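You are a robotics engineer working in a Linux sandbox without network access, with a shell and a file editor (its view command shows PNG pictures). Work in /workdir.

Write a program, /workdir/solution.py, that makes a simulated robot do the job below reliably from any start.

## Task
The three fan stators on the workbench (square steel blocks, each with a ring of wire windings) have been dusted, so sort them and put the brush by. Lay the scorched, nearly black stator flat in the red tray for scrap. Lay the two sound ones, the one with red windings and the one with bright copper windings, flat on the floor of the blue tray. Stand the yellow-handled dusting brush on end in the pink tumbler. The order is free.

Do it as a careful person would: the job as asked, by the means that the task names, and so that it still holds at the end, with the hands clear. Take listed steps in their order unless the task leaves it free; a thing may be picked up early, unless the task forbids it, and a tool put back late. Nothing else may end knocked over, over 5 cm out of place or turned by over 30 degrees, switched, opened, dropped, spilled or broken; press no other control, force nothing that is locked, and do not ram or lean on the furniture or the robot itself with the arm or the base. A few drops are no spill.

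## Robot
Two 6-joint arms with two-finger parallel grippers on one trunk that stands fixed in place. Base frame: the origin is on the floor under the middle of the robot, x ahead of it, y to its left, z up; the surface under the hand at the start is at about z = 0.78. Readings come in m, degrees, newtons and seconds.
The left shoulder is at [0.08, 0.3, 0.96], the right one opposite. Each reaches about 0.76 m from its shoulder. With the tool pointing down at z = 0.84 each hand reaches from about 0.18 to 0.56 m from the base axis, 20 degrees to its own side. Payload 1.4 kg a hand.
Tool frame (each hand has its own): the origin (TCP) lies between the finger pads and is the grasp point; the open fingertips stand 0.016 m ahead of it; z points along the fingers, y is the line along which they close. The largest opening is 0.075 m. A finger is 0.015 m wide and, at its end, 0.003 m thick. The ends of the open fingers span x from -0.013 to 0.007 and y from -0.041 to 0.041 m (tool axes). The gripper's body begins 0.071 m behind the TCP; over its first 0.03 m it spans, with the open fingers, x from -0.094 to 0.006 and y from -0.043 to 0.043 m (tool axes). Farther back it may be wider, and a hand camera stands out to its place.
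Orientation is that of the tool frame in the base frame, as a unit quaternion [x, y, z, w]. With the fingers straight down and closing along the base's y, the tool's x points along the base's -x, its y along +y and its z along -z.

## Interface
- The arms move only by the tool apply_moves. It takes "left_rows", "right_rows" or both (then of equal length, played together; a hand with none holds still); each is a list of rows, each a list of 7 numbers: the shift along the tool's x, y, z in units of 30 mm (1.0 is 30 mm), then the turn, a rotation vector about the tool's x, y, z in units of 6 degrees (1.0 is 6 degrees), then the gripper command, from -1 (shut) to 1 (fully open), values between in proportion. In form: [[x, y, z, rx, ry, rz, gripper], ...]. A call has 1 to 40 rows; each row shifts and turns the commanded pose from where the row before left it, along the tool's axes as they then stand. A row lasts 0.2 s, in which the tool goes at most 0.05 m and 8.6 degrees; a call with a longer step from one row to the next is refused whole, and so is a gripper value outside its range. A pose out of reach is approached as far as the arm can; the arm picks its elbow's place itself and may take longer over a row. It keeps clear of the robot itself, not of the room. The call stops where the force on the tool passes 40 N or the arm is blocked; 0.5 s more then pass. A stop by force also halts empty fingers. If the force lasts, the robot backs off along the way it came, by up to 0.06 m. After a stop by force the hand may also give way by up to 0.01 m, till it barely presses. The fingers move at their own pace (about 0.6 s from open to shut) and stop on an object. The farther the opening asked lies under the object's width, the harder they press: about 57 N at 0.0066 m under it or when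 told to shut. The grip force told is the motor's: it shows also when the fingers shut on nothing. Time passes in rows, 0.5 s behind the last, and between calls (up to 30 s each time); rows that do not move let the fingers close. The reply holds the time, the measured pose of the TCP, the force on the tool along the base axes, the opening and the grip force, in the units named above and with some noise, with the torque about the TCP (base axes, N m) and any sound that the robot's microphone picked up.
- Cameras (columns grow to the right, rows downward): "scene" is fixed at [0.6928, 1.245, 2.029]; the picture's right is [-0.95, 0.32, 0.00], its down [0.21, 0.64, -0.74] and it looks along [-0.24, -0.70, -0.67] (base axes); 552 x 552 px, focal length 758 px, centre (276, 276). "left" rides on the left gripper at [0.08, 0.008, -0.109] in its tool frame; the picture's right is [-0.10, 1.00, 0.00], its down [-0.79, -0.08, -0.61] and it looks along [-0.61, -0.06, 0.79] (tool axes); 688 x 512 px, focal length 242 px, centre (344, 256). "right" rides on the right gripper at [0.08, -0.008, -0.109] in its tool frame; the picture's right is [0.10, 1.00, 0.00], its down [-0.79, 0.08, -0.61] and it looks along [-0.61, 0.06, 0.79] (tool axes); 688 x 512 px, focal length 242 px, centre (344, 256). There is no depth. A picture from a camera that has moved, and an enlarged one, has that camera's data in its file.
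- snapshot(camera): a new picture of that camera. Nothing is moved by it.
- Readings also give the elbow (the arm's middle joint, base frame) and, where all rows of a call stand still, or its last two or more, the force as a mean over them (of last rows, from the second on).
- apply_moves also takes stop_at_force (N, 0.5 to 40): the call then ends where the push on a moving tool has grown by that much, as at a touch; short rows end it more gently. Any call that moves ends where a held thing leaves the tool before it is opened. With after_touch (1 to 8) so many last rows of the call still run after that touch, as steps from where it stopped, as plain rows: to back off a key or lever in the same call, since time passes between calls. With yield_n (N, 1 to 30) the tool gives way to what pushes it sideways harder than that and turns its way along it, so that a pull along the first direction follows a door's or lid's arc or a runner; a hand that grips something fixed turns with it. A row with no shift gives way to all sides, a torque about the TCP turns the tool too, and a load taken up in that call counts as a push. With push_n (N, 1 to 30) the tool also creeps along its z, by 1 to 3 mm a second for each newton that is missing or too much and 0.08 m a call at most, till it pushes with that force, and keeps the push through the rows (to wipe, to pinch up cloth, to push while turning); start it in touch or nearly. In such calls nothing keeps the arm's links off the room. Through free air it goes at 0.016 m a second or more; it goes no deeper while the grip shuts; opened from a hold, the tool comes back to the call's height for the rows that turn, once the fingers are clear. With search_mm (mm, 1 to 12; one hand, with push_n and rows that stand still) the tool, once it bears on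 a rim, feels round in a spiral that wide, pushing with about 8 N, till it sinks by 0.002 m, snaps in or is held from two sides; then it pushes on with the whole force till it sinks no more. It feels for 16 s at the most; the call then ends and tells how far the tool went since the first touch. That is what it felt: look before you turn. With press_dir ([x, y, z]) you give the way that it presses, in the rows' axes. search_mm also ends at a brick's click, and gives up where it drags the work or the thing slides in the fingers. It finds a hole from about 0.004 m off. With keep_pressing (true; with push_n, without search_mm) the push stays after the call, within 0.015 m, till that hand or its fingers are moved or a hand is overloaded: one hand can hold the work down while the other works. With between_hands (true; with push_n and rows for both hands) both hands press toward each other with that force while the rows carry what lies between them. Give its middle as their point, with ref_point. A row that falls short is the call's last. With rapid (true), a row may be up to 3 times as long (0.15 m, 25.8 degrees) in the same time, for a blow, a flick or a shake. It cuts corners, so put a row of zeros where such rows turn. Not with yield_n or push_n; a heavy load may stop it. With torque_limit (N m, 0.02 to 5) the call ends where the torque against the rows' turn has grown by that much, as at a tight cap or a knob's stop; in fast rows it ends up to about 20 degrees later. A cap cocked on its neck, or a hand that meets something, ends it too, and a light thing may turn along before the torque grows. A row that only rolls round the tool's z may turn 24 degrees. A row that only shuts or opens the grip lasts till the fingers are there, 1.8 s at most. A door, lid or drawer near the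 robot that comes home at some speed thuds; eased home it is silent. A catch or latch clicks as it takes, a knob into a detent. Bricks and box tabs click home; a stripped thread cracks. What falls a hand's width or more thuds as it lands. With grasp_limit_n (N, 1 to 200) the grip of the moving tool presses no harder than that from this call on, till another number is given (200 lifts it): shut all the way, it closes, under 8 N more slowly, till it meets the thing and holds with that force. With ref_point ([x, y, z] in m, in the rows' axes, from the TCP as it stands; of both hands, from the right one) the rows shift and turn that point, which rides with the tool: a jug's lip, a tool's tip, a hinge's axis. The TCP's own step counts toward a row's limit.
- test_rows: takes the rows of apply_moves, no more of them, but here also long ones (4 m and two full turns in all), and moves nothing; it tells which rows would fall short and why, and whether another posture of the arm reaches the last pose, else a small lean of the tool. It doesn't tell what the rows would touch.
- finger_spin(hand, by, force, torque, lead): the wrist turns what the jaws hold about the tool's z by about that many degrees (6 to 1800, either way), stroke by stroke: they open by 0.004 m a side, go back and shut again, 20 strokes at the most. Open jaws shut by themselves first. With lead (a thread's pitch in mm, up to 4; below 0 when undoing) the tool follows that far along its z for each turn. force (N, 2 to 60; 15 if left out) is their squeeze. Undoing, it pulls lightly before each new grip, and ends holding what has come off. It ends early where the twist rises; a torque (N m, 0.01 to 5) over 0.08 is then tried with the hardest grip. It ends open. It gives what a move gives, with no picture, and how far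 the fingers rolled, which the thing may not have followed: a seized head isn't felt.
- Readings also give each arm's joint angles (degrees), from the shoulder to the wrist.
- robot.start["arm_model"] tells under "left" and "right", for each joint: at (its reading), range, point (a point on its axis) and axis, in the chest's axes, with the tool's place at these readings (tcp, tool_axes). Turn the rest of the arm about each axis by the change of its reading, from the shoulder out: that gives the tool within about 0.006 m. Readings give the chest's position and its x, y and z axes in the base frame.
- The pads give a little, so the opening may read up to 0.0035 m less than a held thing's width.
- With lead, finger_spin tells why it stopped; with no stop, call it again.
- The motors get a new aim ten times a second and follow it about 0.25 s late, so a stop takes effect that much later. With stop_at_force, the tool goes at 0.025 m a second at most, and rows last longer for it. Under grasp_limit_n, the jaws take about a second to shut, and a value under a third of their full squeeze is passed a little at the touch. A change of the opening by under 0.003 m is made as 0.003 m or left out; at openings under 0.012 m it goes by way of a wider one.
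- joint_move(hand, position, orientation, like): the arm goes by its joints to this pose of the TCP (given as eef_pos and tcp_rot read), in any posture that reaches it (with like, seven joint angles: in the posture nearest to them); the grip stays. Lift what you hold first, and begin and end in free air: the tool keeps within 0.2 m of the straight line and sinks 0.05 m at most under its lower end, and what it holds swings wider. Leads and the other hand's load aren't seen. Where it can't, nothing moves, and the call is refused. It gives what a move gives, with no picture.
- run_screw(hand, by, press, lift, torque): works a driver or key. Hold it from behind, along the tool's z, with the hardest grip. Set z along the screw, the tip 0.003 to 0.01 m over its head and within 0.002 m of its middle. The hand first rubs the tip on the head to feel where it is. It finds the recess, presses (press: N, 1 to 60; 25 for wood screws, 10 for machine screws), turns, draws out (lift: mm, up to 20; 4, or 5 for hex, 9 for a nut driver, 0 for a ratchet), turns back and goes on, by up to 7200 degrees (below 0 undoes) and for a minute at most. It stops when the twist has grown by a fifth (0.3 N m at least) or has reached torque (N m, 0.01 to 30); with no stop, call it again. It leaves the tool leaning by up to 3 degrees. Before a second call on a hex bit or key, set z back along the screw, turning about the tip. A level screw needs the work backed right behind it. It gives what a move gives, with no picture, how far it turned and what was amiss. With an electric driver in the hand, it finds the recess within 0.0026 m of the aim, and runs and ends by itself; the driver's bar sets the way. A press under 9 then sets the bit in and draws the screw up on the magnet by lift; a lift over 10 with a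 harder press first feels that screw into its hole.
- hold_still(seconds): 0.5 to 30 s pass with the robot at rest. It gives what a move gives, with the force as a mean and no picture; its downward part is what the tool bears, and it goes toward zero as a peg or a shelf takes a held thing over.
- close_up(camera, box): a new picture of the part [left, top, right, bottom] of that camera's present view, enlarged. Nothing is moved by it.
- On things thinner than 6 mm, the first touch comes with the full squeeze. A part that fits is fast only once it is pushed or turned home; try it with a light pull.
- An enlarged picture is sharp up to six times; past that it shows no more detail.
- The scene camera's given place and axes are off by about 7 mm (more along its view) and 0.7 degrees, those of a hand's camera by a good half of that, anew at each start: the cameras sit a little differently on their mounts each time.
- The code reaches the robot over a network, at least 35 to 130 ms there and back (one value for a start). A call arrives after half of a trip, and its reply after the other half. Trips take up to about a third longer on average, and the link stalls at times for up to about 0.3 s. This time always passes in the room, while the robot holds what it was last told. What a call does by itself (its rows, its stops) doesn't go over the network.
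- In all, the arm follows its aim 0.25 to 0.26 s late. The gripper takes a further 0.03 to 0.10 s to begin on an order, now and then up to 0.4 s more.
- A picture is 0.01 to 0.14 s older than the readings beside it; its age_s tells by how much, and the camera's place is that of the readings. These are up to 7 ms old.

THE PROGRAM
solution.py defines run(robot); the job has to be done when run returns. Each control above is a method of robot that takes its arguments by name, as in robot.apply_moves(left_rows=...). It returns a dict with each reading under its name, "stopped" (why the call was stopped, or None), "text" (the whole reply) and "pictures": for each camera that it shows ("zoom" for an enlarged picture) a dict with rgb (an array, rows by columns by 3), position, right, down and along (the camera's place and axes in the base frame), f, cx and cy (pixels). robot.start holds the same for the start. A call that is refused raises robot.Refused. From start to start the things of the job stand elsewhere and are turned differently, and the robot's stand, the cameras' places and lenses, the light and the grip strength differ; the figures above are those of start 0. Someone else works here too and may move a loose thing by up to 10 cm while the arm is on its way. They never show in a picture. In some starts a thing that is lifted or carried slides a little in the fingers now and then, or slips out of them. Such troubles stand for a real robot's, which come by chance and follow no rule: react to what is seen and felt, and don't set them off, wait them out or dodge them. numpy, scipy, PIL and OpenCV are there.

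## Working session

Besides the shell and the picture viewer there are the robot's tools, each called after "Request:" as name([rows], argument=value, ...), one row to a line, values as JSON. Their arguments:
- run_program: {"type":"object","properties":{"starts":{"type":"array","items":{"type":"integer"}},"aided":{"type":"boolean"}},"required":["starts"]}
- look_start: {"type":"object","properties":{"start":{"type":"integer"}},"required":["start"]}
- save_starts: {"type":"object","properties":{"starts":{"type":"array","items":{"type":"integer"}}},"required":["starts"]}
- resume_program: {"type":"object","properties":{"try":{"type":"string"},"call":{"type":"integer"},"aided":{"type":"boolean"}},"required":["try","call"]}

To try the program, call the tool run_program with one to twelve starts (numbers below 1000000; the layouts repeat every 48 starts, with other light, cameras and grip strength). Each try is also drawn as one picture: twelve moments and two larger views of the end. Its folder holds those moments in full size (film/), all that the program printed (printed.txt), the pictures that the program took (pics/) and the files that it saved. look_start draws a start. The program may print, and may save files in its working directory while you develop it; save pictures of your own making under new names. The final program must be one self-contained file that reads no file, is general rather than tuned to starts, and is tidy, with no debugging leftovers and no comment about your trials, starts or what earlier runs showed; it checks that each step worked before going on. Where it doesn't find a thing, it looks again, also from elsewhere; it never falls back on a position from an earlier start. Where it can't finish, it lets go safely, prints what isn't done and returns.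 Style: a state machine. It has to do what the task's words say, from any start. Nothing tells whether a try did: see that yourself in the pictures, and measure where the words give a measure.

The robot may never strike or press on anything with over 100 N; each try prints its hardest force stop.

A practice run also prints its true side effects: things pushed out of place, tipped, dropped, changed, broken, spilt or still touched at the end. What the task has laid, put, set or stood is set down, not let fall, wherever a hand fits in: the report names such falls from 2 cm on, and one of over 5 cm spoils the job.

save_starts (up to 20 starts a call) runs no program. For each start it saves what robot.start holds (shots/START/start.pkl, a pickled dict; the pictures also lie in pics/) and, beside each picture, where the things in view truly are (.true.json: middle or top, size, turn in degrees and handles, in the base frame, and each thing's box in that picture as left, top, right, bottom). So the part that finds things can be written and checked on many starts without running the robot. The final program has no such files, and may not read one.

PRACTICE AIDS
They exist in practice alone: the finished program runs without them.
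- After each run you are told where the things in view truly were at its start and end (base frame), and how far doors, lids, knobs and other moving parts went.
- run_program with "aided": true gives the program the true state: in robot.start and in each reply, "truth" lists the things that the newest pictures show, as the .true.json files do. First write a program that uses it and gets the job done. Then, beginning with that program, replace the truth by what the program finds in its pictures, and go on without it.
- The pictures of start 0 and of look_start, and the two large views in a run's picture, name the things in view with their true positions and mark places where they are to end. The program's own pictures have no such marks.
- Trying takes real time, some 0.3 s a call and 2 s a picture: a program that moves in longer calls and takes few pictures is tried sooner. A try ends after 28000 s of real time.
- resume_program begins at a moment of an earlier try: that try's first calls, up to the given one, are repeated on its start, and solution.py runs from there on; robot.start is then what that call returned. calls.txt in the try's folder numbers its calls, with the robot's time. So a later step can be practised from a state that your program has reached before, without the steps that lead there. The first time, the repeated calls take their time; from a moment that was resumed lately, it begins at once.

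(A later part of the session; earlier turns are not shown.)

```bash
cd /workdir/dev; cat p6_job.py
```

```text
from p5_plan import *
#--

# ---------------------------------------------------------------- the job

GRIP_WIDTHS = {"stator": (0.055, 0.0635), "brush": (0.008, 0.034)}
TOO_HIGH = {"stator": 0.009, "brush": 0.015}
MOST_TRIES = 8
MOST_AIMS = 5
MOST_STOPS = 15
MOST_SEARCHES = 2
GOOD_ENOUGH = 4.0
WORK_AREA = np.stack(grid(np.arange(0.25, 0.66, 0.08), np.arange(-0.4, 0.41, 0.1), [BENCH + 0.02]), axis=-1)
LOOKOUTS = [(0.48, 0.0), (0.42, -0.3), (0.42, 0.3), (0.12, -0.55), (0.12, 0.55)]


class State(Enum):
    START = auto()
    SURVEY = auto()
    SEARCH = auto()
    CHOOSE = auto()
    APPROACH = auto()
    DRAG = auto()
    GRASP = auto()
    LIFT = auto()
    CARRY = auto()
    AIM = auto()
    SET_DOWN = auto()
    AIM_BRUSH = auto()
    STAND_BRUSH = auto()
    RELEASE = auto()
    RECOVER = auto()
    GIVE_UP = auto()
    DONE = auto()


class Job:
    """The state machine. Each state is a method that gives the next state."""

    def __init__(self, robot):
        self.hands = [Hand(robot, "left"), Hand(robot, "right")]
        self.scene = Camera(robot, "scene", watched=self.hands)
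        self.hand = self.hands[0]  # the one at work
        self.things = {}           # where each thing was last seen
        self.clues = {}            # where a missing thing was lost from view
        self.in_view = set()       # the things that the scene camera has shown where they are
        self.laid = set()          # the things that were set down gently at their goals
        self.tries, self.failures, self.searches = Counter(), Counter(), Counter()
        self.stops = self.aims = 0
        self.overview = self.move = self.place = None
        self.chance = np.random.default_rng(0)

    def run(self):
        state = State.START
        while state is not State.DONE:
            try:
                state = getattr(self, state.name.lower())()
            except Exception as reason:  # whatever went wrong, the hand must not be left as it is
                print(f"Stopped in {state.name}: {reason!r}")
                self.stops += 1
                if state is State.GIVE_UP:
                    break
                state = State.RECOVER if self.stops <= MOST_STOPS else State.GIVE_UP
        undone = [f"the {name} is not in the {GOALS[name]}" for name in GOALS if not self.placed(name)]
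        print("Not done: " + "; ".join(undone) if undone else "All done.")

    # ---- what is known

    def others(self, *names):
        return [thing for thing in self.things.values() if thing.name not in names]

    def placed(self, name):
        container = self.things.get(GOALS[name])
        return name in self.things and bool(container) and container.holds(self.things[name])

    def forget(self, name, clue):
        self.things.pop(name, None)
        self.in_view.discard(name)
        self.clues[name] = clue

    def planner(self, name, failures, tight):
        def whim(shape):
            return 0.6 * max(failures - 1, 0) * self.chance.random(shape)

        return Planner(name, self.things, self.overview, whim, tight)

    def holding(self):
        return bool(self.hand.held) and self.hand.gap > 0.005

    # ---- finding the things

    def choose_parkings(self):
        """Keep the things in the scene camera's view; while one is missing, the whole work area."""
        points = [thing.pose.to_world(circle(8) * thing.half) for thing in self.others()]
        if len(self.things) < len(SIZES):
            points.append(WORK_AREA)
        for hand in self.hands:
            hand.choose_parking(np.concatenate(points), self.scene.pose.p)

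    def start(self):
        self.choose_parkings()
        for self.hand in self.hands:
            if self.hand.pose.p[2] < BENCH + 0.17:
                self.hand.rise(0.09, 0.04)
            self.hand.park([], BENCH + 0.1)
        return State.SURVEY

    def survey(self):
        """Look with the scene camera, and again if the arms can be parked more out of its way."""
        for _ in range(3):
            for self.hand in self.hands:
                self.hand.park(self.others())
            self.scene.calibrate()
            survey = Survey(self.scene, self.things, self.clues)
            self.overview = survey.overview
            for name in self.in_view - set(survey.found):
                self.forget(name, self.things[name].pose.p)
            self.things.update(survey.found)
            self.in_view = set(survey.found)
            self.choose_parkings()
            if all(hand.parked for hand in self.hands):
                break
        return State.SEARCH

    def search(self):
        """Look from above with the hands' cameras for what the scene camera has not shown."""
        missing = [name for name in SIZES if name not in self.things and self.searches[name] < MOST_SEARCHES]
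        self.searches.update(missing)
        clues = [self.clues[name][:2] for name in missing if name in self.clues]
        for spot in clues + LOOKOUTS:
            if all(name in self.things for name in missing):
                break
            self.hand = self.hands[int(spot[1] < 0)]
            way = np.array(spot) - self.hand.arm.base[:2]
            heading = np.degrees(np.arctan2(way[1], way[0]))
            out = np.clip(norm(way) - 0.1, 0.22, 0.5)
            lean = np.clip(np.degrees(np.arctan2(norm(way) - out + 0.11, 0.3)) - 15, 10, 45)
            self.hand.travel(self.hand.outward(heading, out, 0.04, lean), self.others(), BENCH + 0.1)
            self.hand.camera.calibrate()
            for name, thing in Survey(self.hand.camera, self.things, self.clues).found.items():
                twins = [other for other in self.others()
                         if other.kind == thing.kind and norm(other.pose.p - thing.pose.p) < 0.045]
                if not twins:
                    self.things.setdefault(name, thing)
            self.hand.park(self.others(), BENCH + 0.1)
        self.searches -= Counter(list(self.things))
        return State.CHOOSE

    def choose(self):
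        """Take the easiest thing next; go by way of the bench where the direct move is poor."""
        open_names = [name for name in GOALS
                      if name in self.things and GOALS[name] in self.things
                      and self.tries[name] < MOST_TRIES
                      and not (self.placed(name) and (name in self.laid or name == "brush"))]

        options = []
        for tight in (False, True):
            planners = [self.planner(name, self.failures[name], tight) for name in open_names]
            options = [replace(move, cost=move.cost + 0.8 * self.failures[move.name])
                       for planner in planners for move in planner.direct_moves(self.hands)]
            if all(move.cost > GOOD_ENOUGH for move in options):
                options += [move for planner in planners for move in planner.detours(self.hands)]
            options = [move for move in options if np.isfinite(move.cost)]
            if options:
                break
        if not options:  # what fills a tray that is still needed gets laid anew
            full = [GOALS[planner.name] for planner in planners if planner.goal_is_full(self.hands)]
            in_the_way = {name for name in self.laid if GOALS[name] in full}
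            self.laid -= in_the_way
            return State.CHOOSE if in_the_way else State.DONE
        self.move = min(options, key=lambda move: move.cost + 1.5 * (move.name == "brush"))
        self.hand = self.move.hand
        self.tries[self.move.name] += 1
        self.failures[self.move.name] += 1  # till it has worked
        return State.APPROACH

    # ---- taking up

    def approach(self):
        """Come down over the thing in two steps, with a look after each."""
        hand, name = self.hand, self.move.name
        thing, grasp = self.things[name], self.move.pick @ self.move.grip
        hand.opening = OPENINGS[thing.kind]
        hand.travel(grasp.shifted(HOVER * UP), self.others())
        hand.camera.calibrate()
        near = 0.035 if thing.kind == "stator" else 0.025
        for height, tolerance, doubt, limit in ((HOVER, 0.006, Doubt(0.04, 0.008, 0.007, 3.0, 4.0), 0.035),
                                                (near, 0.002, Doubt(0.012, 0.002, 0.002, 1.0, 1.5), 0.014)):
            if not hand.reach(grasp.shifted(height * UP), tolerance):
                return State.RECOVER
            seen, in_place = hand.sight(thing, self.others(name), doubt, limit)
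            if not in_place:
                self.forget(name, thing.pose.p)
                if seen:
                    seen = levelled(seen, hand.pose.p)
                    self.things[name] = seen.resting(floor_at(seen.pose.p, self.others()))
                return State.RECOVER
        if not hand.settle(grasp.shifted(near * UP), 0.0015):
            return State.RECOVER
        return State.DRAG if self.move.drag else State.GRASP

    def drag(self):
        """Set the shut fingers into a stator's bore, or behind its top if on edge, and move it along."""
        hand, move = self.hand, self.move
        thing, start = self.things[move.name], move.pick @ move.grip
        hand.grip(0.0)
        if hand.reach(start, 0.002, 0.008) if thing.on_edge else hand.touch_down(start, 0.008) < 0.01:
            self.forget(move.name, thing.pose.p + move.site.poses.p - move.pick.p)
            hand.go(move.site.poses @ move.grip, 0.008)
            self.failures[move.name] = 0
        hand.rise(HOVER, 0.012)
        return State.SURVEY

    def grasp(self):
        hand, name = self.hand, self.move.name
        thing, grasp = self.things[name], self.move.pick @ self.move.grip
        hand.trim[2] = min(hand.trim[2], 0)
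        if thing.kind == "stator":
            hand.go(grasp, 0.008)
            if hand.pose.p[2] < grasp.p[2] + 0.02:
                hand.settle(grasp, 0.002, rounds=3)
        else:
            hand.touch_down(grasp, 0.006)  # the fingertips rest on the bench
        if hand.pose.p[2] > grasp.p[2] + TOO_HIGH[thing.kind]:  # a finger has landed on something
            return State.RECOVER
        hand.grip(0.0)
        narrowest, widest = GRIP_WIDTHS[thing.kind]
        if not narrowest < hand.gap < widest:
            hand.grip(OPENINGS[thing.kind])
            return State.RECOVER
        hand.held = Thing(name, self.move.grip.inverse())
        self.forget(name, thing.pose.p)
        self.laid.discard(name)
        self.aims = 0
        return State.LIFT

    def lift(self):
        """Raise the thing, but first draw it out if the trunk overhangs it."""
        hand, load = self.hand, self.hand.load
        shifts = np.multiply.outer(np.arange(0, 0.07, 0.01), circle(12)).reshape(-1, 3)
        balls = np.concatenate([hand.balls(), carried(load.pose, load.balls())])
        room = clearance(carried(ORIGIN.shifted(shifts), balls), self.others())
        headroom = clearance(carried(load.pose.shifted(shifts + 0.04 * UP), load.balls()), [])
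        shift = shifts[((headroom > 0.008) & (room >= min(room[0], 0.005))).argmax()]
        start = (self.move.pick @ self.move.grip).shifted(shift)
        hand.trim[2] = 0.015 if load.kind == "stator" else 0.0
        if shift.any():
            hand.go(start.shifted(0.006 * UP), 0.008)
        in_tray = floor_at(load.pose.p, self.others()) > BENCH
        hand.reach(start.shifted((HOVER if in_tray else 0.045) * UP), 0.008, 0.012)
        return State.CARRY

    # ---- setting down

    def carry(self):
        """Choose the place for the thing as it really sits in the hand, and go over it."""
        hand, move = self.hand, self.move
        if not self.holding():
            return State.RECOVER
        hand.look_at_load()
        self.aims += 1
        planner, self.place = self.planner(move.name, self.aims - 1, tight=True), None
        if self.aims <= MOST_AIMS:
            if move.site.container:
                move.site = planner.goal_site()
            self.place = planner.best_place(hand, move.site)
        if self.place is None:
            move.site = planner.bench_site()
            self.place = planner.best_place(hand, move.site)
        if self.place is None:
            back = Thing(move.name, move.pick @ move.grip @ hand.held.pose).resting(BENCH)
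            self.place = back.pose
        over = self.tool_over(move.site.rise)
        if move.site.in_tumbler:
            hand.travel(hand.vantage(over.shifted(0.02 * UP), move.site.container), self.others())
            return State.AIM_BRUSH
        hand.travel(over, self.others())
        return State.AIM

    def tool_over(self, height):
        """The tool's pose with its load at a height over its place."""
        return (self.place @ self.hand.held.pose.inverse()).shifted(height * UP)

    def container_stays(self):
        """Look with the scene camera whether the container is where it was; note it if not."""
        container = self.move.site.container
        view = container and self.scene.view(container, 0.08, [self.hand.load])
        if view is None:
            return True
        is_round = container.kind == "tumbler"
        guesses = [container.spun(spin) for spin in ([0.0] if is_round else np.arange(-45, 46, 15.0))]
        seen, match = fit(view, guesses, Doubt(0.11, 0.005, 0, 0, 4.0))
        change = change_between(container.pose, seen.pose)
        if within(change, 0.012, np.inf if is_round else 6.0) or match < SEEN[container.kind]:
            return True
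        shift = seen.pose @ container.pose.inverse()
        for thing in self.others():
            if thing is container or thing.kind == "stator" and container.holds(thing):
                self.things[thing.name] = Thing(thing.name, shift @ thing.pose)
        return False

    def sight_container(self, doubt, limit):
        """Put the hand's error right by its own camera's look at the container; tells if it could."""
        container = self.move.site.container
        blockers = self.others(container.name) + [self.hand.load]
        return self.hand.sight(container, blockers, doubt, limit)[1]

    def sight_load(self):
        """Learn how far the load's lower end is off; tells if the scene camera shows it.

        That camera can't tell depth, so the gripped part is taken to be as far away as believed.
        """
        hand, load = self.hand, self.hand.load
        view = self.scene.view(load, 0.02, self.others())
        if view is None:
            return False
        seen, match = fit(view, [load.spun(spin) for spin in (-5, 5)],
                          Doubt(0.03, 0.008, 0.0, 1.5, 10.0), view.picture.pose.R)
        if match < SEEN_IN_HAND[load.kind]:
            return False
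        gripped = (seen.pose @ hand.held.pose.inverse()).p
        ray = unit(gripped - view.eye)
        hand.error[:3] += seen.foot - load.foot + ray * dot(hand.pose.p - gripped, ray)
        return True

    def aim(self):
        """Over the place, check the tray and the load, and line the one up with the other."""
        hand, site = self.hand, self.move.site
        hand.settle(self.tool_over(site.rise), 0.006)
        for _ in range(3 if self.aims <= MOST_AIMS else 0):
            hand.look_at_load()
            if not self.container_stays():
                return State.CARRY
            sure = not site.container or self.sight_container(Doubt(0.036, 0.007, 0.007, 2.5, 4.0), 0.045)
            sure |= self.sight_load()
            off = change_between(hand.pose, self.tool_over(site.rise))
            if not (sure and within(off, 0.045, 20.0) and hand.reach(self.tool_over(site.rise), 0.003)):
                return State.CARRY
            if within(off, 0.012, 6.0):
                break
        return State.SET_DOWN

    def set_down(self):
        hand = self.hand
        hand.reach(self.tool_over(0.02), 0.004, 0.012)
        hand.go(self.tool_over(0.0), 0.006)
        hand.trim = np.minimum(hand.trim, 0) * np.eye(6)[2]  # the floor takes over the weight
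        down = hand.touch_down(self.tool_over(0.0), 0.006) < 0.014
        if self.holding() and (down or self.aims > MOST_AIMS):
            return State.RELEASE
        return State.RECOVER

    def aim_brush(self):
        """Measure the tumbler from beside it, then line the brush up over its mouth."""
        hand, rise = self.hand, self.move.site.rise
        if not (self.container_stays() and self.sight_container(Doubt(0.06, 0.015, 0.012, 3.0, 0.0), 0.06)):
            return State.CARRY
        hand.reach(self.tool_over(rise), 0.006)
        hand.look_at_load()
        self.sight_load()
        near = within(change_between(hand.pose, self.tool_over(rise)), 0.03, 12.0)
        if near and hand.reach(self.tool_over(rise), 0.003) and self.container_stays():
            return State.STAND_BRUSH
        return State.CARRY

    def stand_brush(self):
        """Lower it by steps, see that it goes freely, and go on till the tumbler's floor is felt."""
        hand = self.hand
        hand.trim[2] = min(hand.trim[2], 0)
        for height in (0.075, 0.04):
            hand.go(self.tool_over(height), 0.012)
            free = hand.pose.p[2] < self.tool_over(height + 0.018).p[2]
            if not (free and hand.settle(self.tool_over(height), 0.004, rounds=2) and self.container_stays()):
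                return State.RECOVER
        down = hand.touch_down(self.tool_over(0.0), 0.008) < 0.025
        return State.RELEASE if down and self.holding() else State.RECOVER

    def release(self):
        """Open, draw back, and see that the thing has stayed."""
        hand, site = self.hand, self.move.site
        thing = Thing(self.move.name, self.place)
        hand.trim[2] = 0.0  # no more pressing, or the fingers would sink when they open
        hand.go(hand.pose)
        hand.held = None
        self.forget(thing.name, thing.pose.p)
        self.failures[thing.name] = 0
        if site.container:
            self.laid.add(thing.name)
        hand.grip(FULL_GAP if site.container else OPENINGS[thing.kind])
        if site.in_tumbler:
            hand.rise(0.035, 0.008)
            hand.go(hand.pose.shifted(0.05 * (UP - hand.pose.R[:, 2])), 0.015)
        else:
            hand.rise(HOVER, 0.012)
            if hand.sight(thing, self.others(), Doubt(0.018, 0.005, 0.004, 2.0, 4.0), 0.025)[1]:
                self.things[thing.name] = thing
        return State.SURVEY

    def recover(self):
        """Rise clear; go on carrying what is still held, else look afresh."""
        hand = self.hand
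        if self.holding():
            lack = BENCH + self.move.site.rise - hand.load.bottom
            hand.reach(hand.pose.shifted(max(0.02, lack) * UP), 0.008)
            return State.CARRY
        if hand.held:
            self.clues[hand.held.name], hand.held = hand.pose.p, None
        if hand.pose.p[2] < BENCH + 0.16:
            hand.rise(0.06, 0.015)
        return State.SURVEY

    def give_up(self):
        """Lower what is held till it rests, let go and rise clear."""
        hand = self.hand
        if self.holding():
            with suppress(Stopped):
                hand.go(hand.pose.shifted((BENCH - hand.load.bottom) * UP), 0.008)
        with suppress(Stopped):
            hand.grip(FULL_GAP)
            hand.rise(HOVER, 0.015)
        return State.DONE


def run(robot):
    Job(robot).run()
```

```bash
cd /workdir/dev; cat p4_hand.py; cat trace_run.py
```

```text
from p3_survey import *
#--

# ---------------------------------------------------------------- moving

class Stopped(Exception):
    """A move ended early: by force, by a blocked arm or because the load was lost."""


class Hand:
    """One arm with its gripper and camera.

    The pose that the motors state is not quite the true one: error is the difference, as last
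    seen. The soft joints lag and sag: trim is how far the command leads for that.
    """
    # Parking places by the shoulder: heading, distance, height and the tool's lean.
    PARKINGS = [(heading, 0.26, 0.08, 25.0) for heading in (70.0, 105.0, 140.0, 35.0)]
    PARKINGS += [(heading, 0.42, 0.04, 15.0) for heading in (70.0, 120.0)]
    TRIM_LOW = np.array([-0.025, -0.025, -0.022, -0.1, -0.1, -0.1])
    TRIM_HIGH = np.array([0.025, 0.025, 0.045, 0.1, 0.1, 0.1])

    def __init__(self, robot, name):
        self.robot, self.name = robot, name
        self.arm = Arm(1 if name == "left" else -1)
        self.reading = robot.start
        self.command = self.stated
        self.error, self.trim = np.zeros(6), np.zeros(6)
        self.opening = FULL_GAP
        self.held = None
        self.parking, self.parked = self.PARKINGS[0], False
        self.camera = Camera(robot, name, self)

    @property
    def stated(self):
        quaternion = self.reading[self.name + "_tcp_rot"]
        return Pose(np.array(self.reading[self.name + "_eef_pos"]),
                    Rotation.from_quat(quaternion).as_matrix())

    @property
    def pose(self):
        return moved(self.stated, self.error)

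    @property
    def gap(self):
        return self.reading[self.name + "_finger_gap"]

    @property
    def pressing(self):
        """Whether something bears the tool, by more force than the joints' friction can feign."""
        return self.reading[self.name + "_force"][2] > 17

    @property
    def load(self):
        """The held thing in the base frame; held itself is in the tool's."""
        return Thing(self.held.name, self.pose @ self.held.pose)

    def balls(self):
        balls = self.arm.balls(self.arm.solve(self.stated), self.gap)
        return carried(self.pose @ self.stated.inverse(), balls)

    def play(self, rows):
        grip = 2 * self.opening / FULL_GAP - 1
        rows = [[*(float(value) for value in row), grip] for row in rows]
        for first in range(0, len(rows), 40):
            try:
                self.reading = self.robot.apply_moves(**{self.name + "_rows": rows[first:first + 40]})
                reason = self.reading["stopped"]
            except self.robot.Refused as refusal:
                reason = str(refusal)
            if reason or "out of reach" in self.reading["text"]:  # not all rows have taken effect
                self.command, self.trim = self.stated, np.zeros(6)
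                if reason or len(rows) > first + 40:
                    raise Stopped(reason or "out of reach")

    def grip(self, opening):
        self.opening = opening
        self.play([np.zeros(6)])

    def follow(self, path, stride):
        """Lead the tool through some poses, easing in and out, by at most a stride a row."""
        self.parked = False
        aims = self.arm.within_reach(moved(moved(path, -self.error), self.trim))
        places = np.concatenate([self.command.p[None], aims.p])
        turns = Rotation.from_matrix(np.concatenate([self.command.R[None], aims.R]))
        spans = np.maximum(norm(np.diff(places, axis=0)) / stride,
                           (turns[:-1].inv() * turns[1:]).magnitude() / np.radians(8))
        knots = np.concatenate([[0], np.cumsum(spans + 1e-6)])
        shares = np.linspace(0, 1, int(np.ceil(1.4 * knots[-1])) + 1)
        times = np.clip(shares - 0.4 * np.sin(2 * np.pi * shares) / (2 * np.pi), 0, 1) * knots[-1]
        poses = Pose(np.stack([np.interp(times, knots, axis) for axis in places.T], axis=-1),
                     Slerp(knots, turns)(times).as_matrix())
        steps = poses[:-1].inverse() @ poses[1:]
        self.command = poses[-1]
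        self.play(np.hstack([steps.p / 0.03, np.degrees(Rotation.from_matrix(steps.R).as_rotvec()) / 6]))

    def go(self, pose, stride=0.02):
        self.follow(pose[None], stride)

    def settle(self, pose, tolerance, rounds=5):
        """Trim the command till the tool is at a pose, less nicely in height; tells if it came near."""
        weights = np.array([1, 1, 0.4, 1, 1, 1])
        for _ in range(rounds):
            lack = change_between(self.pose, pose)
            if self.pressing or within(lack * weights, tolerance, 2.0):
                return not self.pressing
            self.trim = np.clip(self.trim + lack, self.TRIM_LOW, self.TRIM_HIGH)
            self.go(pose)
        return within(change_between(self.pose, pose) * weights, tolerance + 0.003, 4.0)

    def reach(self, pose, tolerance, stride=0.02):
        self.go(pose, stride)
        return self.settle(pose, tolerance)

    def rise(self, height, stride):
        """Go up with empty fingers; a first short leg lets the camera out from under the shoulder."""
        self.trim = np.zeros(6)
        self.follow(self.pose.shifted(np.outer([0.1, 1.0], height * UP)), stride)

    def touch_down(self, pose, stride):
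        """Go down to a pose and on till something bears the tool; tells how high over it that is.

        Well above the pose, one halt may be no more than the joints' friction.
        """
        self.go(pose, stride)
        halts = 0
        for _ in range(6):
            height = self.pose.p[2]
            self.trim[2] -= 0.006
            self.go(pose)
            halts = halts + 1 if height - self.pose.p[2] < 0.002 else 0
            if self.pressing or halts >= (2 if height > pose.p[2] + 0.005 else 1):
                break
        return self.pose.p[2] - pose.p[2]

    def travel(self, goal, things, floor=BENCH):
        """Go to a pose round the things: an empty hand keeps high, a load stays low."""
        self.error = np.zeros(6)
        if not self.held:
            self.trim = np.zeros(6)
        first, last = self.arm.solve(self.stated), self.arm.solve(goal)
        straight = np.linspace(first, last, 4)
        shares = np.linspace(0, 1, 8)[1:, None]
        weights = np.array([1, 1, 1, 0.6, 0.4, 0.3])

        def route(detours):
            both, apart = detours[:, :6], detours[:, 6:]
            nodes = straight + np.stack([0 * both, both + apart, both - apart, 0 * both], axis=1)
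            nodes[:, 1:3] = np.clip(nodes[:, 1:3], self.arm.low + 0.05, self.arm.high - 0.05)
            legs = np.diff(nodes, axis=1)
            return (nodes[:, :-1, None] + legs[:, :, None] * shares).reshape(len(nodes), -1, 6), legs

        def worth(detours):
            q, legs = route(detours)
            balls = self.arm.balls(q, self.gap)
            if self.held:
                load = carried(self.arm.links(q)[0] @ self.held.pose, self.held.balls())
                balls = np.concatenate([balls, load], axis=-2)
            height = lowest(balls) - floor
            room = np.minimum(clearance(balls, things, berth=0.025), height - 0.01)
            cost = 12 * np.maximum(1 - room / 0.035, 0) ** 2
            cost += 1.5 * ramp(height, 0.05, 0.2) if self.held else 1.5 * ramp(height, 0.13, 0.03)
            lengths = norm(legs * weights)
            along = np.repeat(lengths, len(shares), axis=1) + 0.1
            return -(cost * along).sum(axis=1) / len(shares) - (lengths + 0.5 * lengths ** 2).sum(axis=1)

        detour, _ = maximise(worth, np.zeros(12), np.repeat([0.25, 0.12], 6), 12, 70)
        self.follow(self.arm.links(route(detour[None])[0][0])[0], 0.035 if self.held else 0.048)

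    def outward(self, heading, distance, height, lean):
        """The tool's pose at a place from the shoulder, with its camera on the inside."""
        return Pose(self.arm.base + about(2, heading) @ [distance, 0, height], tool_axes(heading, lean))

    def parking_pose(self, parking):
        return self.outward(parking[0] * self.arm.side, *parking[1:])

    def choose_parking(self, points, eye):
        """Change to a parking place that hides fewer of some points from the scene camera."""

        def cost(parking):
            balls = self.arm.balls(self.arm.solve(self.parking_pose(parking)), FULL_GAP)
            upper_arm = np.linspace(np.append(self.arm.base, 0.035), balls[-2], 5)
            hidden = sight_room(points, eye, np.concatenate([balls, upper_arm])) < 0.01
            return hidden.sum() + 20 * parking[1]

        best = min(self.PARKINGS, key=cost)
        if cost(best) < cost(self.parking) - 1.5:
            self.parking, self.parked = best, False

    def park(self, things, floor=BENCH):
        """Swing out to the side, clear of the scene camera's view and of the other arm."""
        if not self.parked:
            self.opening = FULL_GAP
            self.travel(self.parking_pose(self.parking), things, floor)
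            if not within(change_between(self.stated, self.command), 0.03, 6.0):
                self.command = self.stated
            self.parked = True

    def vantage(self, pose, thing):
        """A level tool's pose, rolled and drawn back so that its camera shows a thing below."""
        roll, pitch, back = grid([-90.0, 90.0], np.arange(0, 31, 10.0), np.arange(0, 0.13, 0.02))
        poses = pose @ Pose(np.outer(back, -UP), about(1, pitch) @ about(2, roll))
        aside, _, ahead = ((poses @ self.camera.seat).inverse() @ thing.pose).p.T
        q = self.arm.solve(poses)
        costs = (norm((q - self.arm.solve(pose))[:, :5]) + 4 * ramp(self.arm.slack(q), 5, -15)
                 + 3 * ramp(np.abs(aside) / ahead, 0.85, 1.5))
        return poses[costs.argmin()]

    def sight(self, thing, others, doubt, limit):
        """Put the hand's error right, up to a limit, by a look at a thing whose place is known.

        Gives the thing as seen, or None, and whether it was where it should be.
        """
        view = self.camera.view(thing, min(doubt.reach, 0.05), others)
        if view is None:
            return None, False
        if thing.kind == "tumbler":
            guesses = [thing.resting(BENCH + step * doubt.height) for step in range(-3, 4)]
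        else:
            guesses = [thing.spun(sign * doubt.spin) for sign in (-1, 1)]
        seen, match = fit(view, guesses, doubt)
        if match < SEEN[thing.kind]:
            return None, False
        error = change_between(self.stated, thing.pose @ seen.pose.inverse() @ self.pose)
        in_place = within(error - self.error, limit, 14.0)
        if in_place:
            self.error = error
        return seen, in_place

    def look_at_load(self):
        """Notice if the held thing has clearly slid or swung between the fingers."""
        view = self.camera.view(self.load, 0.025)
        if view:
            self.held = seat_in_hand(view, self.pose, self.held)


def seat_in_hand(view, tool, held):
    """A held thing in the tool's frame as a view shows it; unchanged unless that is clearly better."""
    pad = Pose(np.array([0.0, 0.0, 0.011 * (held.kind == "brush")]), np.eye(3))
    axes = tool.R[:, [2, 0, 1]]

    def fitted(swings, doubt):
        turns = [pad @ Pose.turned(about(1, swing)) @ pad.inverse() for swing in swings]
        thing, match = fit(view, [Thing(held.name, tool @ swing @ held.pose) for swing in turns], doubt, axes)
        thing = Thing(held.name, tool.inverse() @ thing.pose)
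        return thing, match if thing.distance(pad.p) < 0.008 else 0.0

    unmoved, match = fitted([0.0], Doubt(0.0, 0.0005, 0.0005, 0.5, 0.5))
    options = [(held, SEEN[held.kind]), (unmoved if held.kind == "brush" else held, match + 0.12)]
    swings = np.arange(-60, 61, 10.0)
    for turns, reach, spin, oddness in (([0.0], 0.05, 1.5, 0.0), (swings, 0.0, 4.0, 0.03),
                                        (swings, 0.03, 4.0, 0.1)):
        thing, match = fitted(turns, Doubt(reach, 0.004 if reach else 0.001, 0.001, 1.5, spin))
        options.append((thing, match - oddness))
    return max(options, key=lambda option: option[1])[0]
"""dev wrapper: runs whole.py, tracing states, fits, plans; the program itself gets no truth"""
import pickle,time,traceback,numpy as np,cv2
import whole as W
NAMES={'scorched fan stator':'scorched stator','red fan stator':'red stator','copper fan stator':'copper stator','yellow dusting brush':'brush','pink tumbler':'tumbler','red tray':'red tray','blue tray':'blue tray'}
L=[];FORCES=[];FITS=[];TR={};S={'t':0,'n':0,'state':''}
def say(*a): L.append(f"{S['n']:3d} {S['t']:5.1f} "+' '.join(str(x) for x in a))
def mm(v): return str((np.asarray(v)*1000).round().astype(int).tolist()).replace(' ','')
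def c6(c): return mm(c[:3])+str(np.degrees(c[3:]).round().astype(int).tolist()).replace(' ','')
class Proxy:
    def __init__(s,r):
        s.r=r;s.start=dict(r.start);s.Refused=r.Refused
        if len(s.start.get('pictures',{}))<3 or 'left_eef_pos' not in s.start:
            s.start=dict(r.hold_still(seconds=0.5));s.start['pictures']={c:r.snapshot(camera=c)['pictures'][c] for c in('scene','left','right')}
        s.note(s.start)
    def note(s,r):
        S['t']=r.get('time_s',S['t'])
        for t in r.get('truth',[]):
            if t['name'] in NAMES and 'centre' in t: TR[NAMES[t['name']]]=t
    def __getattr__(s,k):
        def f(**kw):
            r=getattr(s.r,k)(**kw);S['n']+=1;s.note(r)
            if r.get('stopped'): say('  STOP',r['stopped'][:100])
            if k=='apply_moves':
                h='left' if 'left_rows' in kw else 'right';F=np.linalg.norm(r[h+'_force'])
                if F>25: say('  force',np.round(r[h+'_force']),'q',np.round(r[h+'_joint angles']))
                FORCES.append((S['n'],S['state'],r[h+'_force'],r[h+'_joint angles']))
                if 'hear' in r['text'] or 'sound' in r['text']: say('  sound',[l for l in r['text'].split('\n') if 'hear' in l or 'sound' in l])
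            return r
        return f
def wrap(o,name,after):
    g=getattr(o,name)
    def f(*a,**k):
        r=g(*a,**k);after(r,*a,**k);return r
    setattr(o,name,f)
def on_fit(r,view,guesses,doubt,axes=None):
    th,m=r;FITS.append(dict(n=S['n'],state=S['state'],rgb=cv2.imencode('.jpg',np.clip(view.picture.rgb,0,255).astype(np.uint8),[1,95])[1],pose=(view.picture.pose.p,view.picture.pose.R),f=view.picture.focal,c=view.picture.centre,name=th.name,p=th.pose.p,R=th.pose.R,match=m,guess=[(g.pose.p,g.pose.R) for g in guesses],doubt=tuple(vars(doubt).values()),marks=[(k.feature,k.weight,th.pose.to_world(k.points)) for k in W.marks_in(view,th)],truth=TR.get(th.name)))
    if S['state'] not in('survey','search'): say('  fit',th.name,f'{m:.2f}','d',c6(W.change_between(W.Pose(guesses[0].pose.p,guesses[len(guesses)//2].pose.R),th.pose))[:-1].split('][')[0]+']')
def run(robot):
    t0=time.time();wrap(W,'fit',on_fit)
    wrap(W.Hand,'settle',lambda r,h,pose,tol,**k:say('  settle',r,c6(W.change_between(h.pose,pose)),'trim',c6(h.trim)) if not r or W.norm(pose.p-h.pose.p)>tol else None)
    wrap(W.Hand,'touch_down',lambda r,h,*a:say('  touch',round(r*1e3),'trim',round(h.trim[2]*1e3)))
    wrap(W.Hand,'grip',lambda r,h,o:say('  gap',h.gap) if not o else None)
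    wrap(W.Hand,'sight',lambda r,h,th,*a:say('  sight',th.name,r[1],'err',c6(h.error)))
    wrap(W.Job,'sight_load',lambda r,j:say('  sight_brush',r,'err',c6(j.hand.error),'vs truth',mm(j.hand.load.pose.p-TR[j.move.name]['centre']) if TR else ''))
    wrap(W.Hand,'look_at_load',lambda r,h:say('  load',True,c6(W.change_between(J.move.grip.inverse(),h.held.pose)),'gap',h.gap,'tr',mm(h.load.pose.p-TR[h.held.name]['centre']) if TR else ''))
    wrap(W.Camera,'calibrate',lambda r,c:say('  cal',c.name,round(c.trust,2)) if S.get(c.name)!=c.trust and not S.update({c.name:c.trust}) else None)
    wrap(W.Survey,'__init__',lambda r,s,c,k,cl:say('  found',c.name,' '.join(n[:3]+n.split()[-1][:2]+(mm((t.pose.p-TR[n]['centre'])[:2]) if n in TR else mm(t.pose.p[:2]))+('' if abs(t.pose.R[2,2])>.99 else f'tilt{np.degrees(np.arccos(abs(t.pose.R[2,2]))):.0f}') for n,t in s.found.items())))
    def chosen(r,j):
        if r is W.State.APPROACH:
            m=j.move;g=m.pick@m.grip;say('  move',m.name,m.hand.name,f'cost {m.cost:.1f}','lean',round(np.degrees(np.arcsin(-g.R[2,0]))),'grip',mm(m.grip.p),'DRAG '+mm((m.site.poses.p-m.pick.p)[:2]) if m.drag else '','to',m.site.container and m.site.container.name)
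    wrap(W.Job,'choose',chosen)
    for st in W.State:
        n=st.name.lower()
        if n=='done': continue
        def mk(n,g):
            def f(j):
                S['state']=n;h=j.hand
                say(n.upper(),*(('z',mm([h.load.pose.p[2]-j.place.p[2]]),'true',mm(np.array(TR[j.move.name]['centre'])-j.place.p) if TR else '') if n=='release' else ()));return g(j)
            return f
        setattr(W.Job,n,mk(n,getattr(W.Job,n)))
    try:
        J=W.Job(Proxy(robot));mode=open('/workdir/dev/mode.txt').read().split()
        if 'drop' in mode:
            rng=np.random.default_rng(int(time.time()));done=set();plain=W.Job.set_down
            def dropping(j):
                if j.move.name in done or not j.move.site.container: return plain(j)
                done.add(j.move.name);h=j.hand;tray=j.move.site.container
                local=tray.pose.to_local(j.place.p);sg=np.where(np.abs(local[:2])>0.02,np.sign(local[:2]),rng.choice([-1,1],2))
                inside=np.array([rng.uniform(0.008,0.04),rng.uniform(0.025,0.045)])[::rng.choice([-1,1])]
                aim=tray.pose.to_world(np.append(sg*(tray.half[:2]-inside),0)[None])[0]
                say('  DROP',mm(inside));h.reach(j.tool_over(j.move.site.rise).shifted((aim-j.place.p)*[1,1,0]),0.004);h.grip(W.FULL_GAP);j.clues[h.held.name]=h.pose.p;h.held=None;return W.State.RECOVER
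            W.Job.set_down=dropping
        for n in W.GOALS:
            if 'brush' in mode and n!='brush' or 'stators' in mode and n=='brush': J.tries[n]=99
        J.run()
    except Exception: say(traceback.format_exc());print(traceback.format_exc()[-700:])
    finally:
        open('trace.txt','w').write('\n'.join(L)+'\n');pickle.dump(FITS,open('fits.pkl','wb'));pickle.dump(FORCES,open('forces.pkl','wb'))
        print('calls',S['n'],'t',S['t'],'real',round(time.time()-t0),'tries',dict(J.tries))
```

```bash
cd /workdir/dev; cat p1_body.py; cat b2.sh; cat brief.py; ls /workdir; ls /workdir/runs 2>/dev/null | tail
```

```text
"""Sort three fan stators into two trays and stand the dusting brush in the tumbler."""
from collections import Counter
from contextlib import suppress
from dataclasses import dataclass, replace
from enum import Enum, auto
from itertools import product

import cv2
import numpy as np
from scipy.optimize import linear_sum_assignment
from scipy.spatial.transform import Rotation, Slerp

UP = np.array([0.0, 0.0, 1.0])
BENCH = 0.78
FULL_GAP = 0.075

# Outer sizes of the things of the job, along their own axes.
SIZES = {
    "scorched stator": (0.062, 0.062, 0.044),
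    "red stator": (0.060, 0.060, 0.038),
    "copper stator": (0.062, 0.062, 0.047),
    "brush": (0.161, 0.031, 0.010),
    "tumbler": (0.065, 0.065, 0.098),
    "red tray": (0.140, 0.140, 0.050),
    "blue tray": (0.200, 0.140, 0.028),
}
GOALS = {
    "scorched stator": "red tray",
    "red stator": "blue tray",
    "copper stator": "blue tray",
    "brush": "tumbler",
}
STATORS = [name for name in GOALS if name.endswith("stator")]
TRAY_WALL = 0.004
TRAY_FLOOR = 0.003
TUMBLER_FLOOR = 0.007

# The plate of the trunk that bears the arms.
PLATE_MIDDLE = np.array([0.041, 0.0, 0.825])
PLATE_HALF = np.array([0.121, 0.4335, 0.030])
FEET_BERTH = 0.022  # the robot lets its hands come no nearer to the arms' feet


# ---------------------------------------------------------------- geometry

def dot(a, b):
    return np.einsum("...i,...i->...", a, b)


def norm(v):
    return np.sqrt(dot(v, v))


def unit(v):
    return v / norm(v)[..., None]


def turn(rotvec):
    """Rotation matrices of rotation vectors (radians)."""
    rotvec = np.asarray(rotvec, float)
    matrices = Rotation.from_rotvec(rotvec.reshape(-1, 3)).as_matrix()
    return matrices.reshape(rotvec.shape + (3,))


def about(axis, degrees):
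    """Rotation matrices about the x (0), y (1) or z (2) axis."""
    return turn(np.radians(degrees)[..., None] * np.eye(3)[axis])


def grid(*ranges):
    """Every combination of the given values, as one flat array for each range."""
    return [a.ravel() for a in np.meshgrid(*ranges, indexing="ij")]


def ramp(value, off, on):
    """0 at off, 1 at on, and no farther."""
    return np.clip((value - off) / (on - off), 0, 1)


def circle(count, radius=1.0, z=0.0):
    angles = np.arange(count) * 2 * np.pi / count
    return np.stack([radius * np.cos(angles), radius * np.sin(angles), 0 * angles + z], axis=-1)


def frame(x, y, z):
    """The corners of a level rectangle, the first one twice."""
    return np.array([(x, y, z), (-x, y, z), (-x, -y, z), (x, -y, z), (x, y, z)])


def box_distance(points, half):
    beyond = [np.abs(points[..., i]) - size for i, size in enumerate(half)]
    outside = np.sqrt(sum(np.maximum(gap, 0) ** 2 for gap in beyond))
    return outside + np.minimum(np.maximum.reduce(beyond), 0)


@dataclass
class Pose:
    """A place p and a rotation matrix R, or arrays of them."""
    p: np.ndarray
    R: np.ndarray

    def __matmul__(self, other):
        return Pose(self.p + dot(self.R, other.p[..., None, :]), self.R @ other.R)

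    def __getitem__(self, index):
        return Pose(self.p[index], self.R[index])

    @classmethod
    def turned(cls, R):
        return cls(np.zeros(R.shape[:-1]), R)

    def flat(self):
        return Pose(self.p.reshape(-1, 3), self.R.reshape(-1, 3, 3))

    def inverse(self):
        back = np.swapaxes(self.R, -1, -2)
        return Pose(-dot(back, self.p[..., None, :]), back)

    def shifted(self, shift):
        p = self.p + shift
        return Pose(p, np.broadcast_to(self.R, p.shape + (3,)))

    def to_world(self, points):
        return self.p[..., None, :] + points @ np.swapaxes(self.R, -1, -2)

    def to_local(self, points):
        return (points - self.p) @ self.R


ORIGIN = Pose.turned(np.eye(3))


def moved(pose, changes):
    """The pose shifted (m) and turned (radians) along the base's axes."""
    return Pose(pose.p + changes[..., :3], turn(changes[..., 3:]) @ pose.R)


def change_between(start, end):
    """The shift and turn by which one pose is moved to another."""
    return np.concatenate([end.p - start.p, Rotation.from_matrix(end.R @ start.R.T).as_rotvec()])


def within(change, metres, degrees):
    return norm(change[:3]) < metres and norm(change[3:]) < np.radians(degrees)


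def maximise(worth, start, spread, rounds, count=100):
    """Evolution strategy: the best of some rounds of trials spread about a start."""
    rng = np.random.default_rng(0)
    mean, shape = np.array(start, float), np.diag(spread)
    best, best_worth = mean, -np.inf
    for _ in range(rounds):
        trials = mean + rng.normal(size=(count, len(shape))) @ shape
        trials[0], trials[1] = best, mean
        values = worth(trials)
        elite = trials[np.argsort(-values)[:count // 7]]
        best, best_worth = elite[0], values.max()
        shape = (elite - 0.5 * (mean + elite.mean(axis=0))) / np.sqrt(len(elite))
        mean = elite.mean(axis=0)
    return best, best_worth


def tool_axes(heading, lean):
    """Fingers down, then leaning away from the camera towards the heading (degrees)."""
    return about(2, heading) @ about(1, 180.0 - np.asarray(lean))


@dataclass
class Thing:
    name: str
    pose: Pose

    @property
    def kind(self):
        return self.name.split()[-1]

    @property
    def half(self):
        return np.array(SIZES[self.name]) / 2

    def distance(self, points):
        """Signed distance of points from the thing; a tray counts by its walls only."""
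        local, half = self.pose.to_local(points), self.half
        if self.kind == "tumbler":
            flat = np.stack([norm(local[..., :2]), local[..., 2]], axis=-1)
            return box_distance(flat, half[1:])
        if self.kind == "tray":
            wall = box_distance(local[..., :2], half[:2] - TRAY_WALL / 2)
            return box_distance(np.stack([wall, local[..., 2]], axis=-1), [TRAY_WALL / 2, half[2]])
        return box_distance(local, half - 0.004) - 0.004

    def balls(self):
        """Balls (x, y, z, radius) in the thing's own frame that stand for its outside."""
        if self.kind == "brush":
            x = np.linspace(-0.0755, 0.0755, 9)
            return np.stack([x, 0 * x, 0 * x, 0 * x + 0.005], axis=-1)
        side, ring = self.half[0] - 0.009, self.half[2] - 0.009
        centres = [frame(side, side, 0)[:4], circle(8, side, ring), circle(8, side, -ring)]
        return np.insert(np.concatenate(centres), 3, 0.009, axis=1)

    @property
    def bottom(self):
        """The height of its lowest point."""
        return lowest(carried(self.pose, self.balls())) if self.name in GOALS else (
            self.pose.p[..., 2] - self.half[2])

    @property
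    def is_flat(self):
        return abs(self.pose.R[2, 2]) > 0.99

    @property
    def on_edge(self):
        return abs(self.pose.R[2, 2]) < 0.35

    @property
    def foot(self):
        """The middle of a stator's lower face or a standing brush's lower end; else its middle."""
        axis = 0 if self.kind == "brush" else 2
        return self.pose.p - self.pose.R[:, axis] * np.round(self.pose.R[2, axis]) * self.half[axis]

    def resting(self, floor, way=UP):
        """The thing slid along a way till it touches a floor."""
        shift = np.multiply.outer(floor - self.bottom, way / way[2])
        return Thing(self.name, self.pose.shifted(shift))

    def holds(self, thing):
        """Whether this tray or tumbler has the thing in it as the job asks."""
        if self.kind == "tumbler":
            return abs(thing.pose.R[2, 0]) > 0.8 and self.distance(thing.foot) < 0.003
        inside = box_distance(self.pose.to_local(thing.pose.p), self.half[:2] - 0.028) < 0
        return inside and thing.is_flat

    def spun(self, degrees, axis=UP):
        return Thing(self.name, Pose(self.pose.p, turn(np.radians(degrees) * axis) @ self.pose.R))


def floor_at(points, things):
    """The height of the bench, or of a tray's floor, under points."""
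    in_trays = [box_distance(thing.pose.to_local(points), thing.half[:2]) < 0
                for thing in things if thing.kind == "tray"]
    return BENCH + TRAY_FLOOR * np.any(in_trays, axis=0)


# ---------------------------------------------------------------- the robot's body

class Arm:
    """Closed-form kinematics and a ball model of one arm.

    Joints: swing, shoulder, elbow, wrist pitch, wrist yaw, roll (radians).
    """
    UPPER, FORE, WRIST, HAND = 0.264, 0.2522, 0.0741, 0.1662
    SHOULDER_OFFSET, TCP_OFFSET, CRANK = 0.02, 0.0441, 0.2402

    # One finger in the tool's axes: x, z and half of its thickness there.
    FINGER = np.array([
        (-0.005, 0.0135, 0.002), (0.005, 0.0135, 0.002), (-0.011, 0, 0.004), (0.003, 0, 0.004),
        (-0.025, -0.02, 0.007), (0, -0.02, 0.007), (-0.045, -0.04, 0.01), (-0.024, -0.04, 0.01),
        (-0.003, -0.04, 0.01), (-0.082, -0.06, 0.013), (-0.045, -0.06, 0.013),
        (-0.006, -0.06, 0.013)])
    PALM = np.array([
        (-0.082, -0.031, -0.08, 0.013), (-0.082, 0.031, -0.08, 0.013), (-0.082, 0, -0.09, 0.02),
        (-0.006, -0.031, -0.08, 0.013), (-0.006, 0.031, -0.08, 0.013), (-0.006, 0, -0.08, 0.013),
        (-0.044, 0, -0.1, 0.033), (-0.044, 0, -0.14, 0.033), (-0.044, 0, -0.175, 0.035),
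        (0.015, 0, -0.126, 0.01), (0.045, 0, -0.126, 0.012), (0.085, 0, -0.125, 0.019)])

    def __init__(self, side):
        self.side = side
        self.base = np.array([0.06, 0.3 * side, 0.96])
        self.low = np.radians([-148, -88, 34, -88, -88, -118])
        self.high = np.radians([148, 118, 175, 88, 88, 118])

    def solve(self, pose):
        """Joint angles for tool poses; out of reach, the elbow ends past its limit."""
        x, z = pose.R[..., 0], pose.R[..., 2]
        wrist = pose.p - self.HAND * z - self.TCP_OFFSET * x - self.base
        swing = np.arctan2(wrist[..., 1], wrist[..., 0])
        out = np.stack([np.cos(swing), np.sin(swing), 0 * swing], axis=-1)
        slope = np.arctan2(dot(z, out), z[..., 2]) % (2 * np.pi)
        r = dot(wrist, out) - self.SHOULDER_OFFSET - self.WRIST * np.sin(slope)
        h = wrist[..., 2] - self.WRIST * np.cos(slope)
        cosine = (r * r + h * h - self.UPPER ** 2 - self.FORE ** 2) / (2 * self.UPPER * self.FORE)
        bend = np.arccos(np.clip(cosine, -1, 1))
        shoulder = np.arctan2(r, h) - np.arctan2(self.FORE * np.sin(bend),
                                                 self.UPPER + self.FORE * np.cos(bend))
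        elbow = bend + self.CRANK
        yaw = np.arcsin(np.clip(dot(z, np.cross(UP, out)), -1, 1))
        unrolled = np.cos(slope)[..., None] * out - np.sin(slope)[..., None] * UP
        roll = np.arctan2(dot(x, np.cross(z, unrolled)), dot(x, unrolled))
        return np.stack([swing, shoulder, elbow, slope - shoulder - elbow, yaw, roll], axis=-1)

    def within_reach(self, poses):
        """The poses, drawn in where the arm would lock straight, out where the camera meets its foot."""
        step = 0.002 * unit((poses.p - self.base) * [1, 1, 0])
        for _ in range(40):
            camera = carried(poses, self.PALM[-1:])
            cramped = feet_distance(camera[..., :3]) < camera[..., 3] + FEET_BERTH
            stretched = self.solve(poses)[..., 2:3] < np.radians(29)
            if not (cramped | stretched).any():
                break
            poses = poses.shifted(step * cramped - step * stretched)
        return poses

    def slack(self, q):
        """Degrees to the nearest joint limit; negative for postures that can't be had."""
        return np.degrees(np.minimum(q - self.low, self.high - q).min(axis=-1))

    def links(self, q):
        """The tool's pose, and balls (x, y, z, radius) along the arm."""
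        swing, shoulder, elbow, pitch, yaw, roll = np.moveaxis(q, -1, 0)
        out = np.stack([np.cos(swing), np.sin(swing), 0 * swing], axis=-1)

        def sloping(angle):
            return np.sin(angle)[..., None] * out + np.cos(angle)[..., None] * UP

        slope = shoulder + elbow + pitch
        at_shoulder = self.base + self.SHOULDER_OFFSET * out
        at_elbow = at_shoulder + self.UPPER * sloping(shoulder)
        at_pitch = at_elbow + self.FORE * sloping(shoulder + elbow - self.CRANK)
        at_wrist = at_pitch + self.WRIST * sloping(slope)
        z = np.cos(yaw)[..., None] * sloping(slope) + np.sin(yaw)[..., None] * np.cross(UP, out)
        unrolled = sloping(slope + np.pi / 2)
        x = np.cos(roll)[..., None] * unrolled + np.sin(roll)[..., None] * np.cross(z, unrolled)
        tool = Pose(at_wrist + self.HAND * z + self.TCP_OFFSET * x,
                    np.stack([x, np.cross(z, x), z], axis=-1))
        centres = [at_elbow + (at_pitch - at_elbow) * t for t in np.linspace(0, 1, 5)]
        centres += [0.3 * at_shoulder + 0.7 * at_elbow, at_wrist - 0.055 * unrolled]
        centres = np.stack(centres, axis=-2)
        return tool, np.concatenate([centres, np.full(centres.shape[:-1] + (1,), 0.048)], axis=-1)

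    def hand_balls(self, gap):
        x, z, r = self.FINGER.T
        fingers = [np.stack([x, sign * (gap / 2 + r), z, r], axis=-1) for sign in (-1, 1)]
        return np.concatenate(fingers + [self.PALM])

    def balls(self, q, gap):
        """Balls in the base frame: fingers, palm, camera, forearm, one on the upper arm, wrist."""
        tool, links = self.links(q)
        return np.concatenate([carried(tool, self.hand_balls(gap)), links], axis=-2)


def carried(pose, balls):
    """Balls given in a moving frame, at that frame's poses."""
    centres = pose.to_world(balls[:, :3])
    radii = np.broadcast_to(balls[:, 3:], centres.shape[:-1] + (1,))
    return np.concatenate([centres, radii], axis=-1)


def feet_distance(points):
    """Distance from the posts on which the arms stand."""
    return box_distance(np.abs(points - [0.06, 0, 0.93]) - [0, 0.3, 0], [0.045, 0.045, 0.07])


def trunk_distance(points):
    """Distance from the mast, the plate that bears the arms and their feet on it."""
    mast = norm(points[..., :2] - [-0.04, 0]) - 0.04
    plate = box_distance(points - PLATE_MIDDLE, PLATE_HALF)
    return np.minimum(np.minimum(mast, plate), feet_distance(points))


def lowest(balls):
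    return (balls[..., 2] - balls[..., 3]).min(axis=-1)


def clearance(balls, things, berth=0.007):
    """The least room between sets of balls and the trunk or the things; the tumbler gets a berth."""
    points = balls[..., :3]
    room = np.minimum(trunk_distance(points), feet_distance(points) - FEET_BERTH)
    for thing in things:
        room = np.minimum(room, thing.distance(points) - berth * (thing.kind == "tumbler"))
    return (room - balls[..., 3]).min(axis=-1)


def sight_room(points, eye, balls):
    """How far the line from each point to the eye stays outside a set of balls."""
    rays = unit(eye - points)[..., None, :]
    offsets = balls[..., None, :, :3] - points[..., None, :]
    nearest = np.maximum(dot(offsets, rays), 0)[..., None] * rays
    return (norm(offsets - nearest) - balls[..., None, :, 3]).min(axis=-1)
python3 brief.py "$1" | sed -e 's/<STOP stopped in row [0-9]* ([a-z]* hand): the held[^>]*>/SLIP/g' -e 's/ [0-9]*fit:[a-z]*[0-9.-]*//g' -e 's/ s[TF]\[[^]]*\]//g' -e 's/found7s://g' -e 's/st\[[-0-9]*,[-0-9]*\]tilt/T/g' -e 's/ to None//' -e 's/<DROP[^>]*>/DROP/' | cut -c1-200
"""brief view of traces: python3 brief.py RUNPATTERN"""
import sys,glob,re
for d in sorted(glob.glob('/workdir/runs/'+sys.argv[1])):
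    print('==',d.split('/')[-1]);line=''
    LL=open(d+'/trace.txt').readlines()
    for i,l in enumerate(LL):
        m=re.match(r'\s*(\d+)\s+([\d.]+) (.*)',l)
        if not m: print(l.rstrip()[:150]);continue
        n,_,t=m.groups();t=t.strip()
        if t.startswith('move'): print(line);line=f'{n} '+re.sub(r' stator|cost |lean |grip |\[0,0,4\] | tray|ight|eft',"",t[5:])+' |'
        elif t.startswith('fit'):
            w=t.split();sc=float([x for x in w if re.fullmatch(r'-?\d\.\d\d',x)][0])
            if (sc<0.5 and 'stator' not in t or sc<0.42) and not (i+1<len(LL) and any('load True' in x for x in LL[i+1:i+5]) and LL[i].split()[0] in [x.split()[0] for x in LL[i+1:i+5] if 'load True' in x]): line+=f' {n}fit:{w[1]}{sc}'
        elif t.startswith('found'):
            k=len(t.split())-2;bad=[x for x in t.split()[2:] if 'tilt' in x and not x.startswith('brubr') or max(abs(int(v)) for v in re.search(r'\[(.*)\]',x).group(1).split(','))>9]
            if k<7 or bad: line+=f' {n}found{k}{t.split()[1][0]}:'+','.join(bad)
        elif t.startswith('cal'):
            if float(t.split()[-1])<(0.4 if 'scene' in t else 0.9): line+=' '+t
        elif t.startswith('sight_brush'): line+=' s'+t.split()[1][0]+t.split('truth')[-1].strip()
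        elif t.startswith('sight'):
            if 'False' in t: line+=f' {n}sightF:'+t.split()[1]
        elif t.startswith('load'):
            v=[abs(int(x)) for x in re.findall(r'-?\d+',t.split('gap')[0])];t=t.split(' tr')[0]
            if 'False' in t or max(v[:3])>6 or max(v[3:])>5: line+=f' {n}'+t.replace('True ','').replace(' ','')
        elif t.startswith('settle'):
            if 'False' in t: line+=f' {n}settleF'+t.split()[2]
        elif t.startswith('touch'): line+=' t'+t.split()[1]+'/'+t.split()[3]
        elif t.startswith('gap'): line+=' g'+t.split()[1][3:]
        elif t.startswith('RELEASE'): line+=' REL'+t.split('true')[-1].strip()
        elif t=='CARRY' and 'LIFT' in ''.join(LL[i-2:i]): pass
        elif t in('RECOVER','CARRY','GIVE_UP','LOWER'): line+=f' {n}{t[:3]}'
        elif t.isupper() or t.startswith('AIM_') or t.startswith('STAND_'): pass
        else: line+=f' {n}<{t[:70]}>'
    print(line)
dev
pics
runs
shots
solution.py
start0
view
040_start290
040_start291
040_start292
040_start293
041_start288
041_start289
041_start290
041_start291
041_start292
041_start293
```

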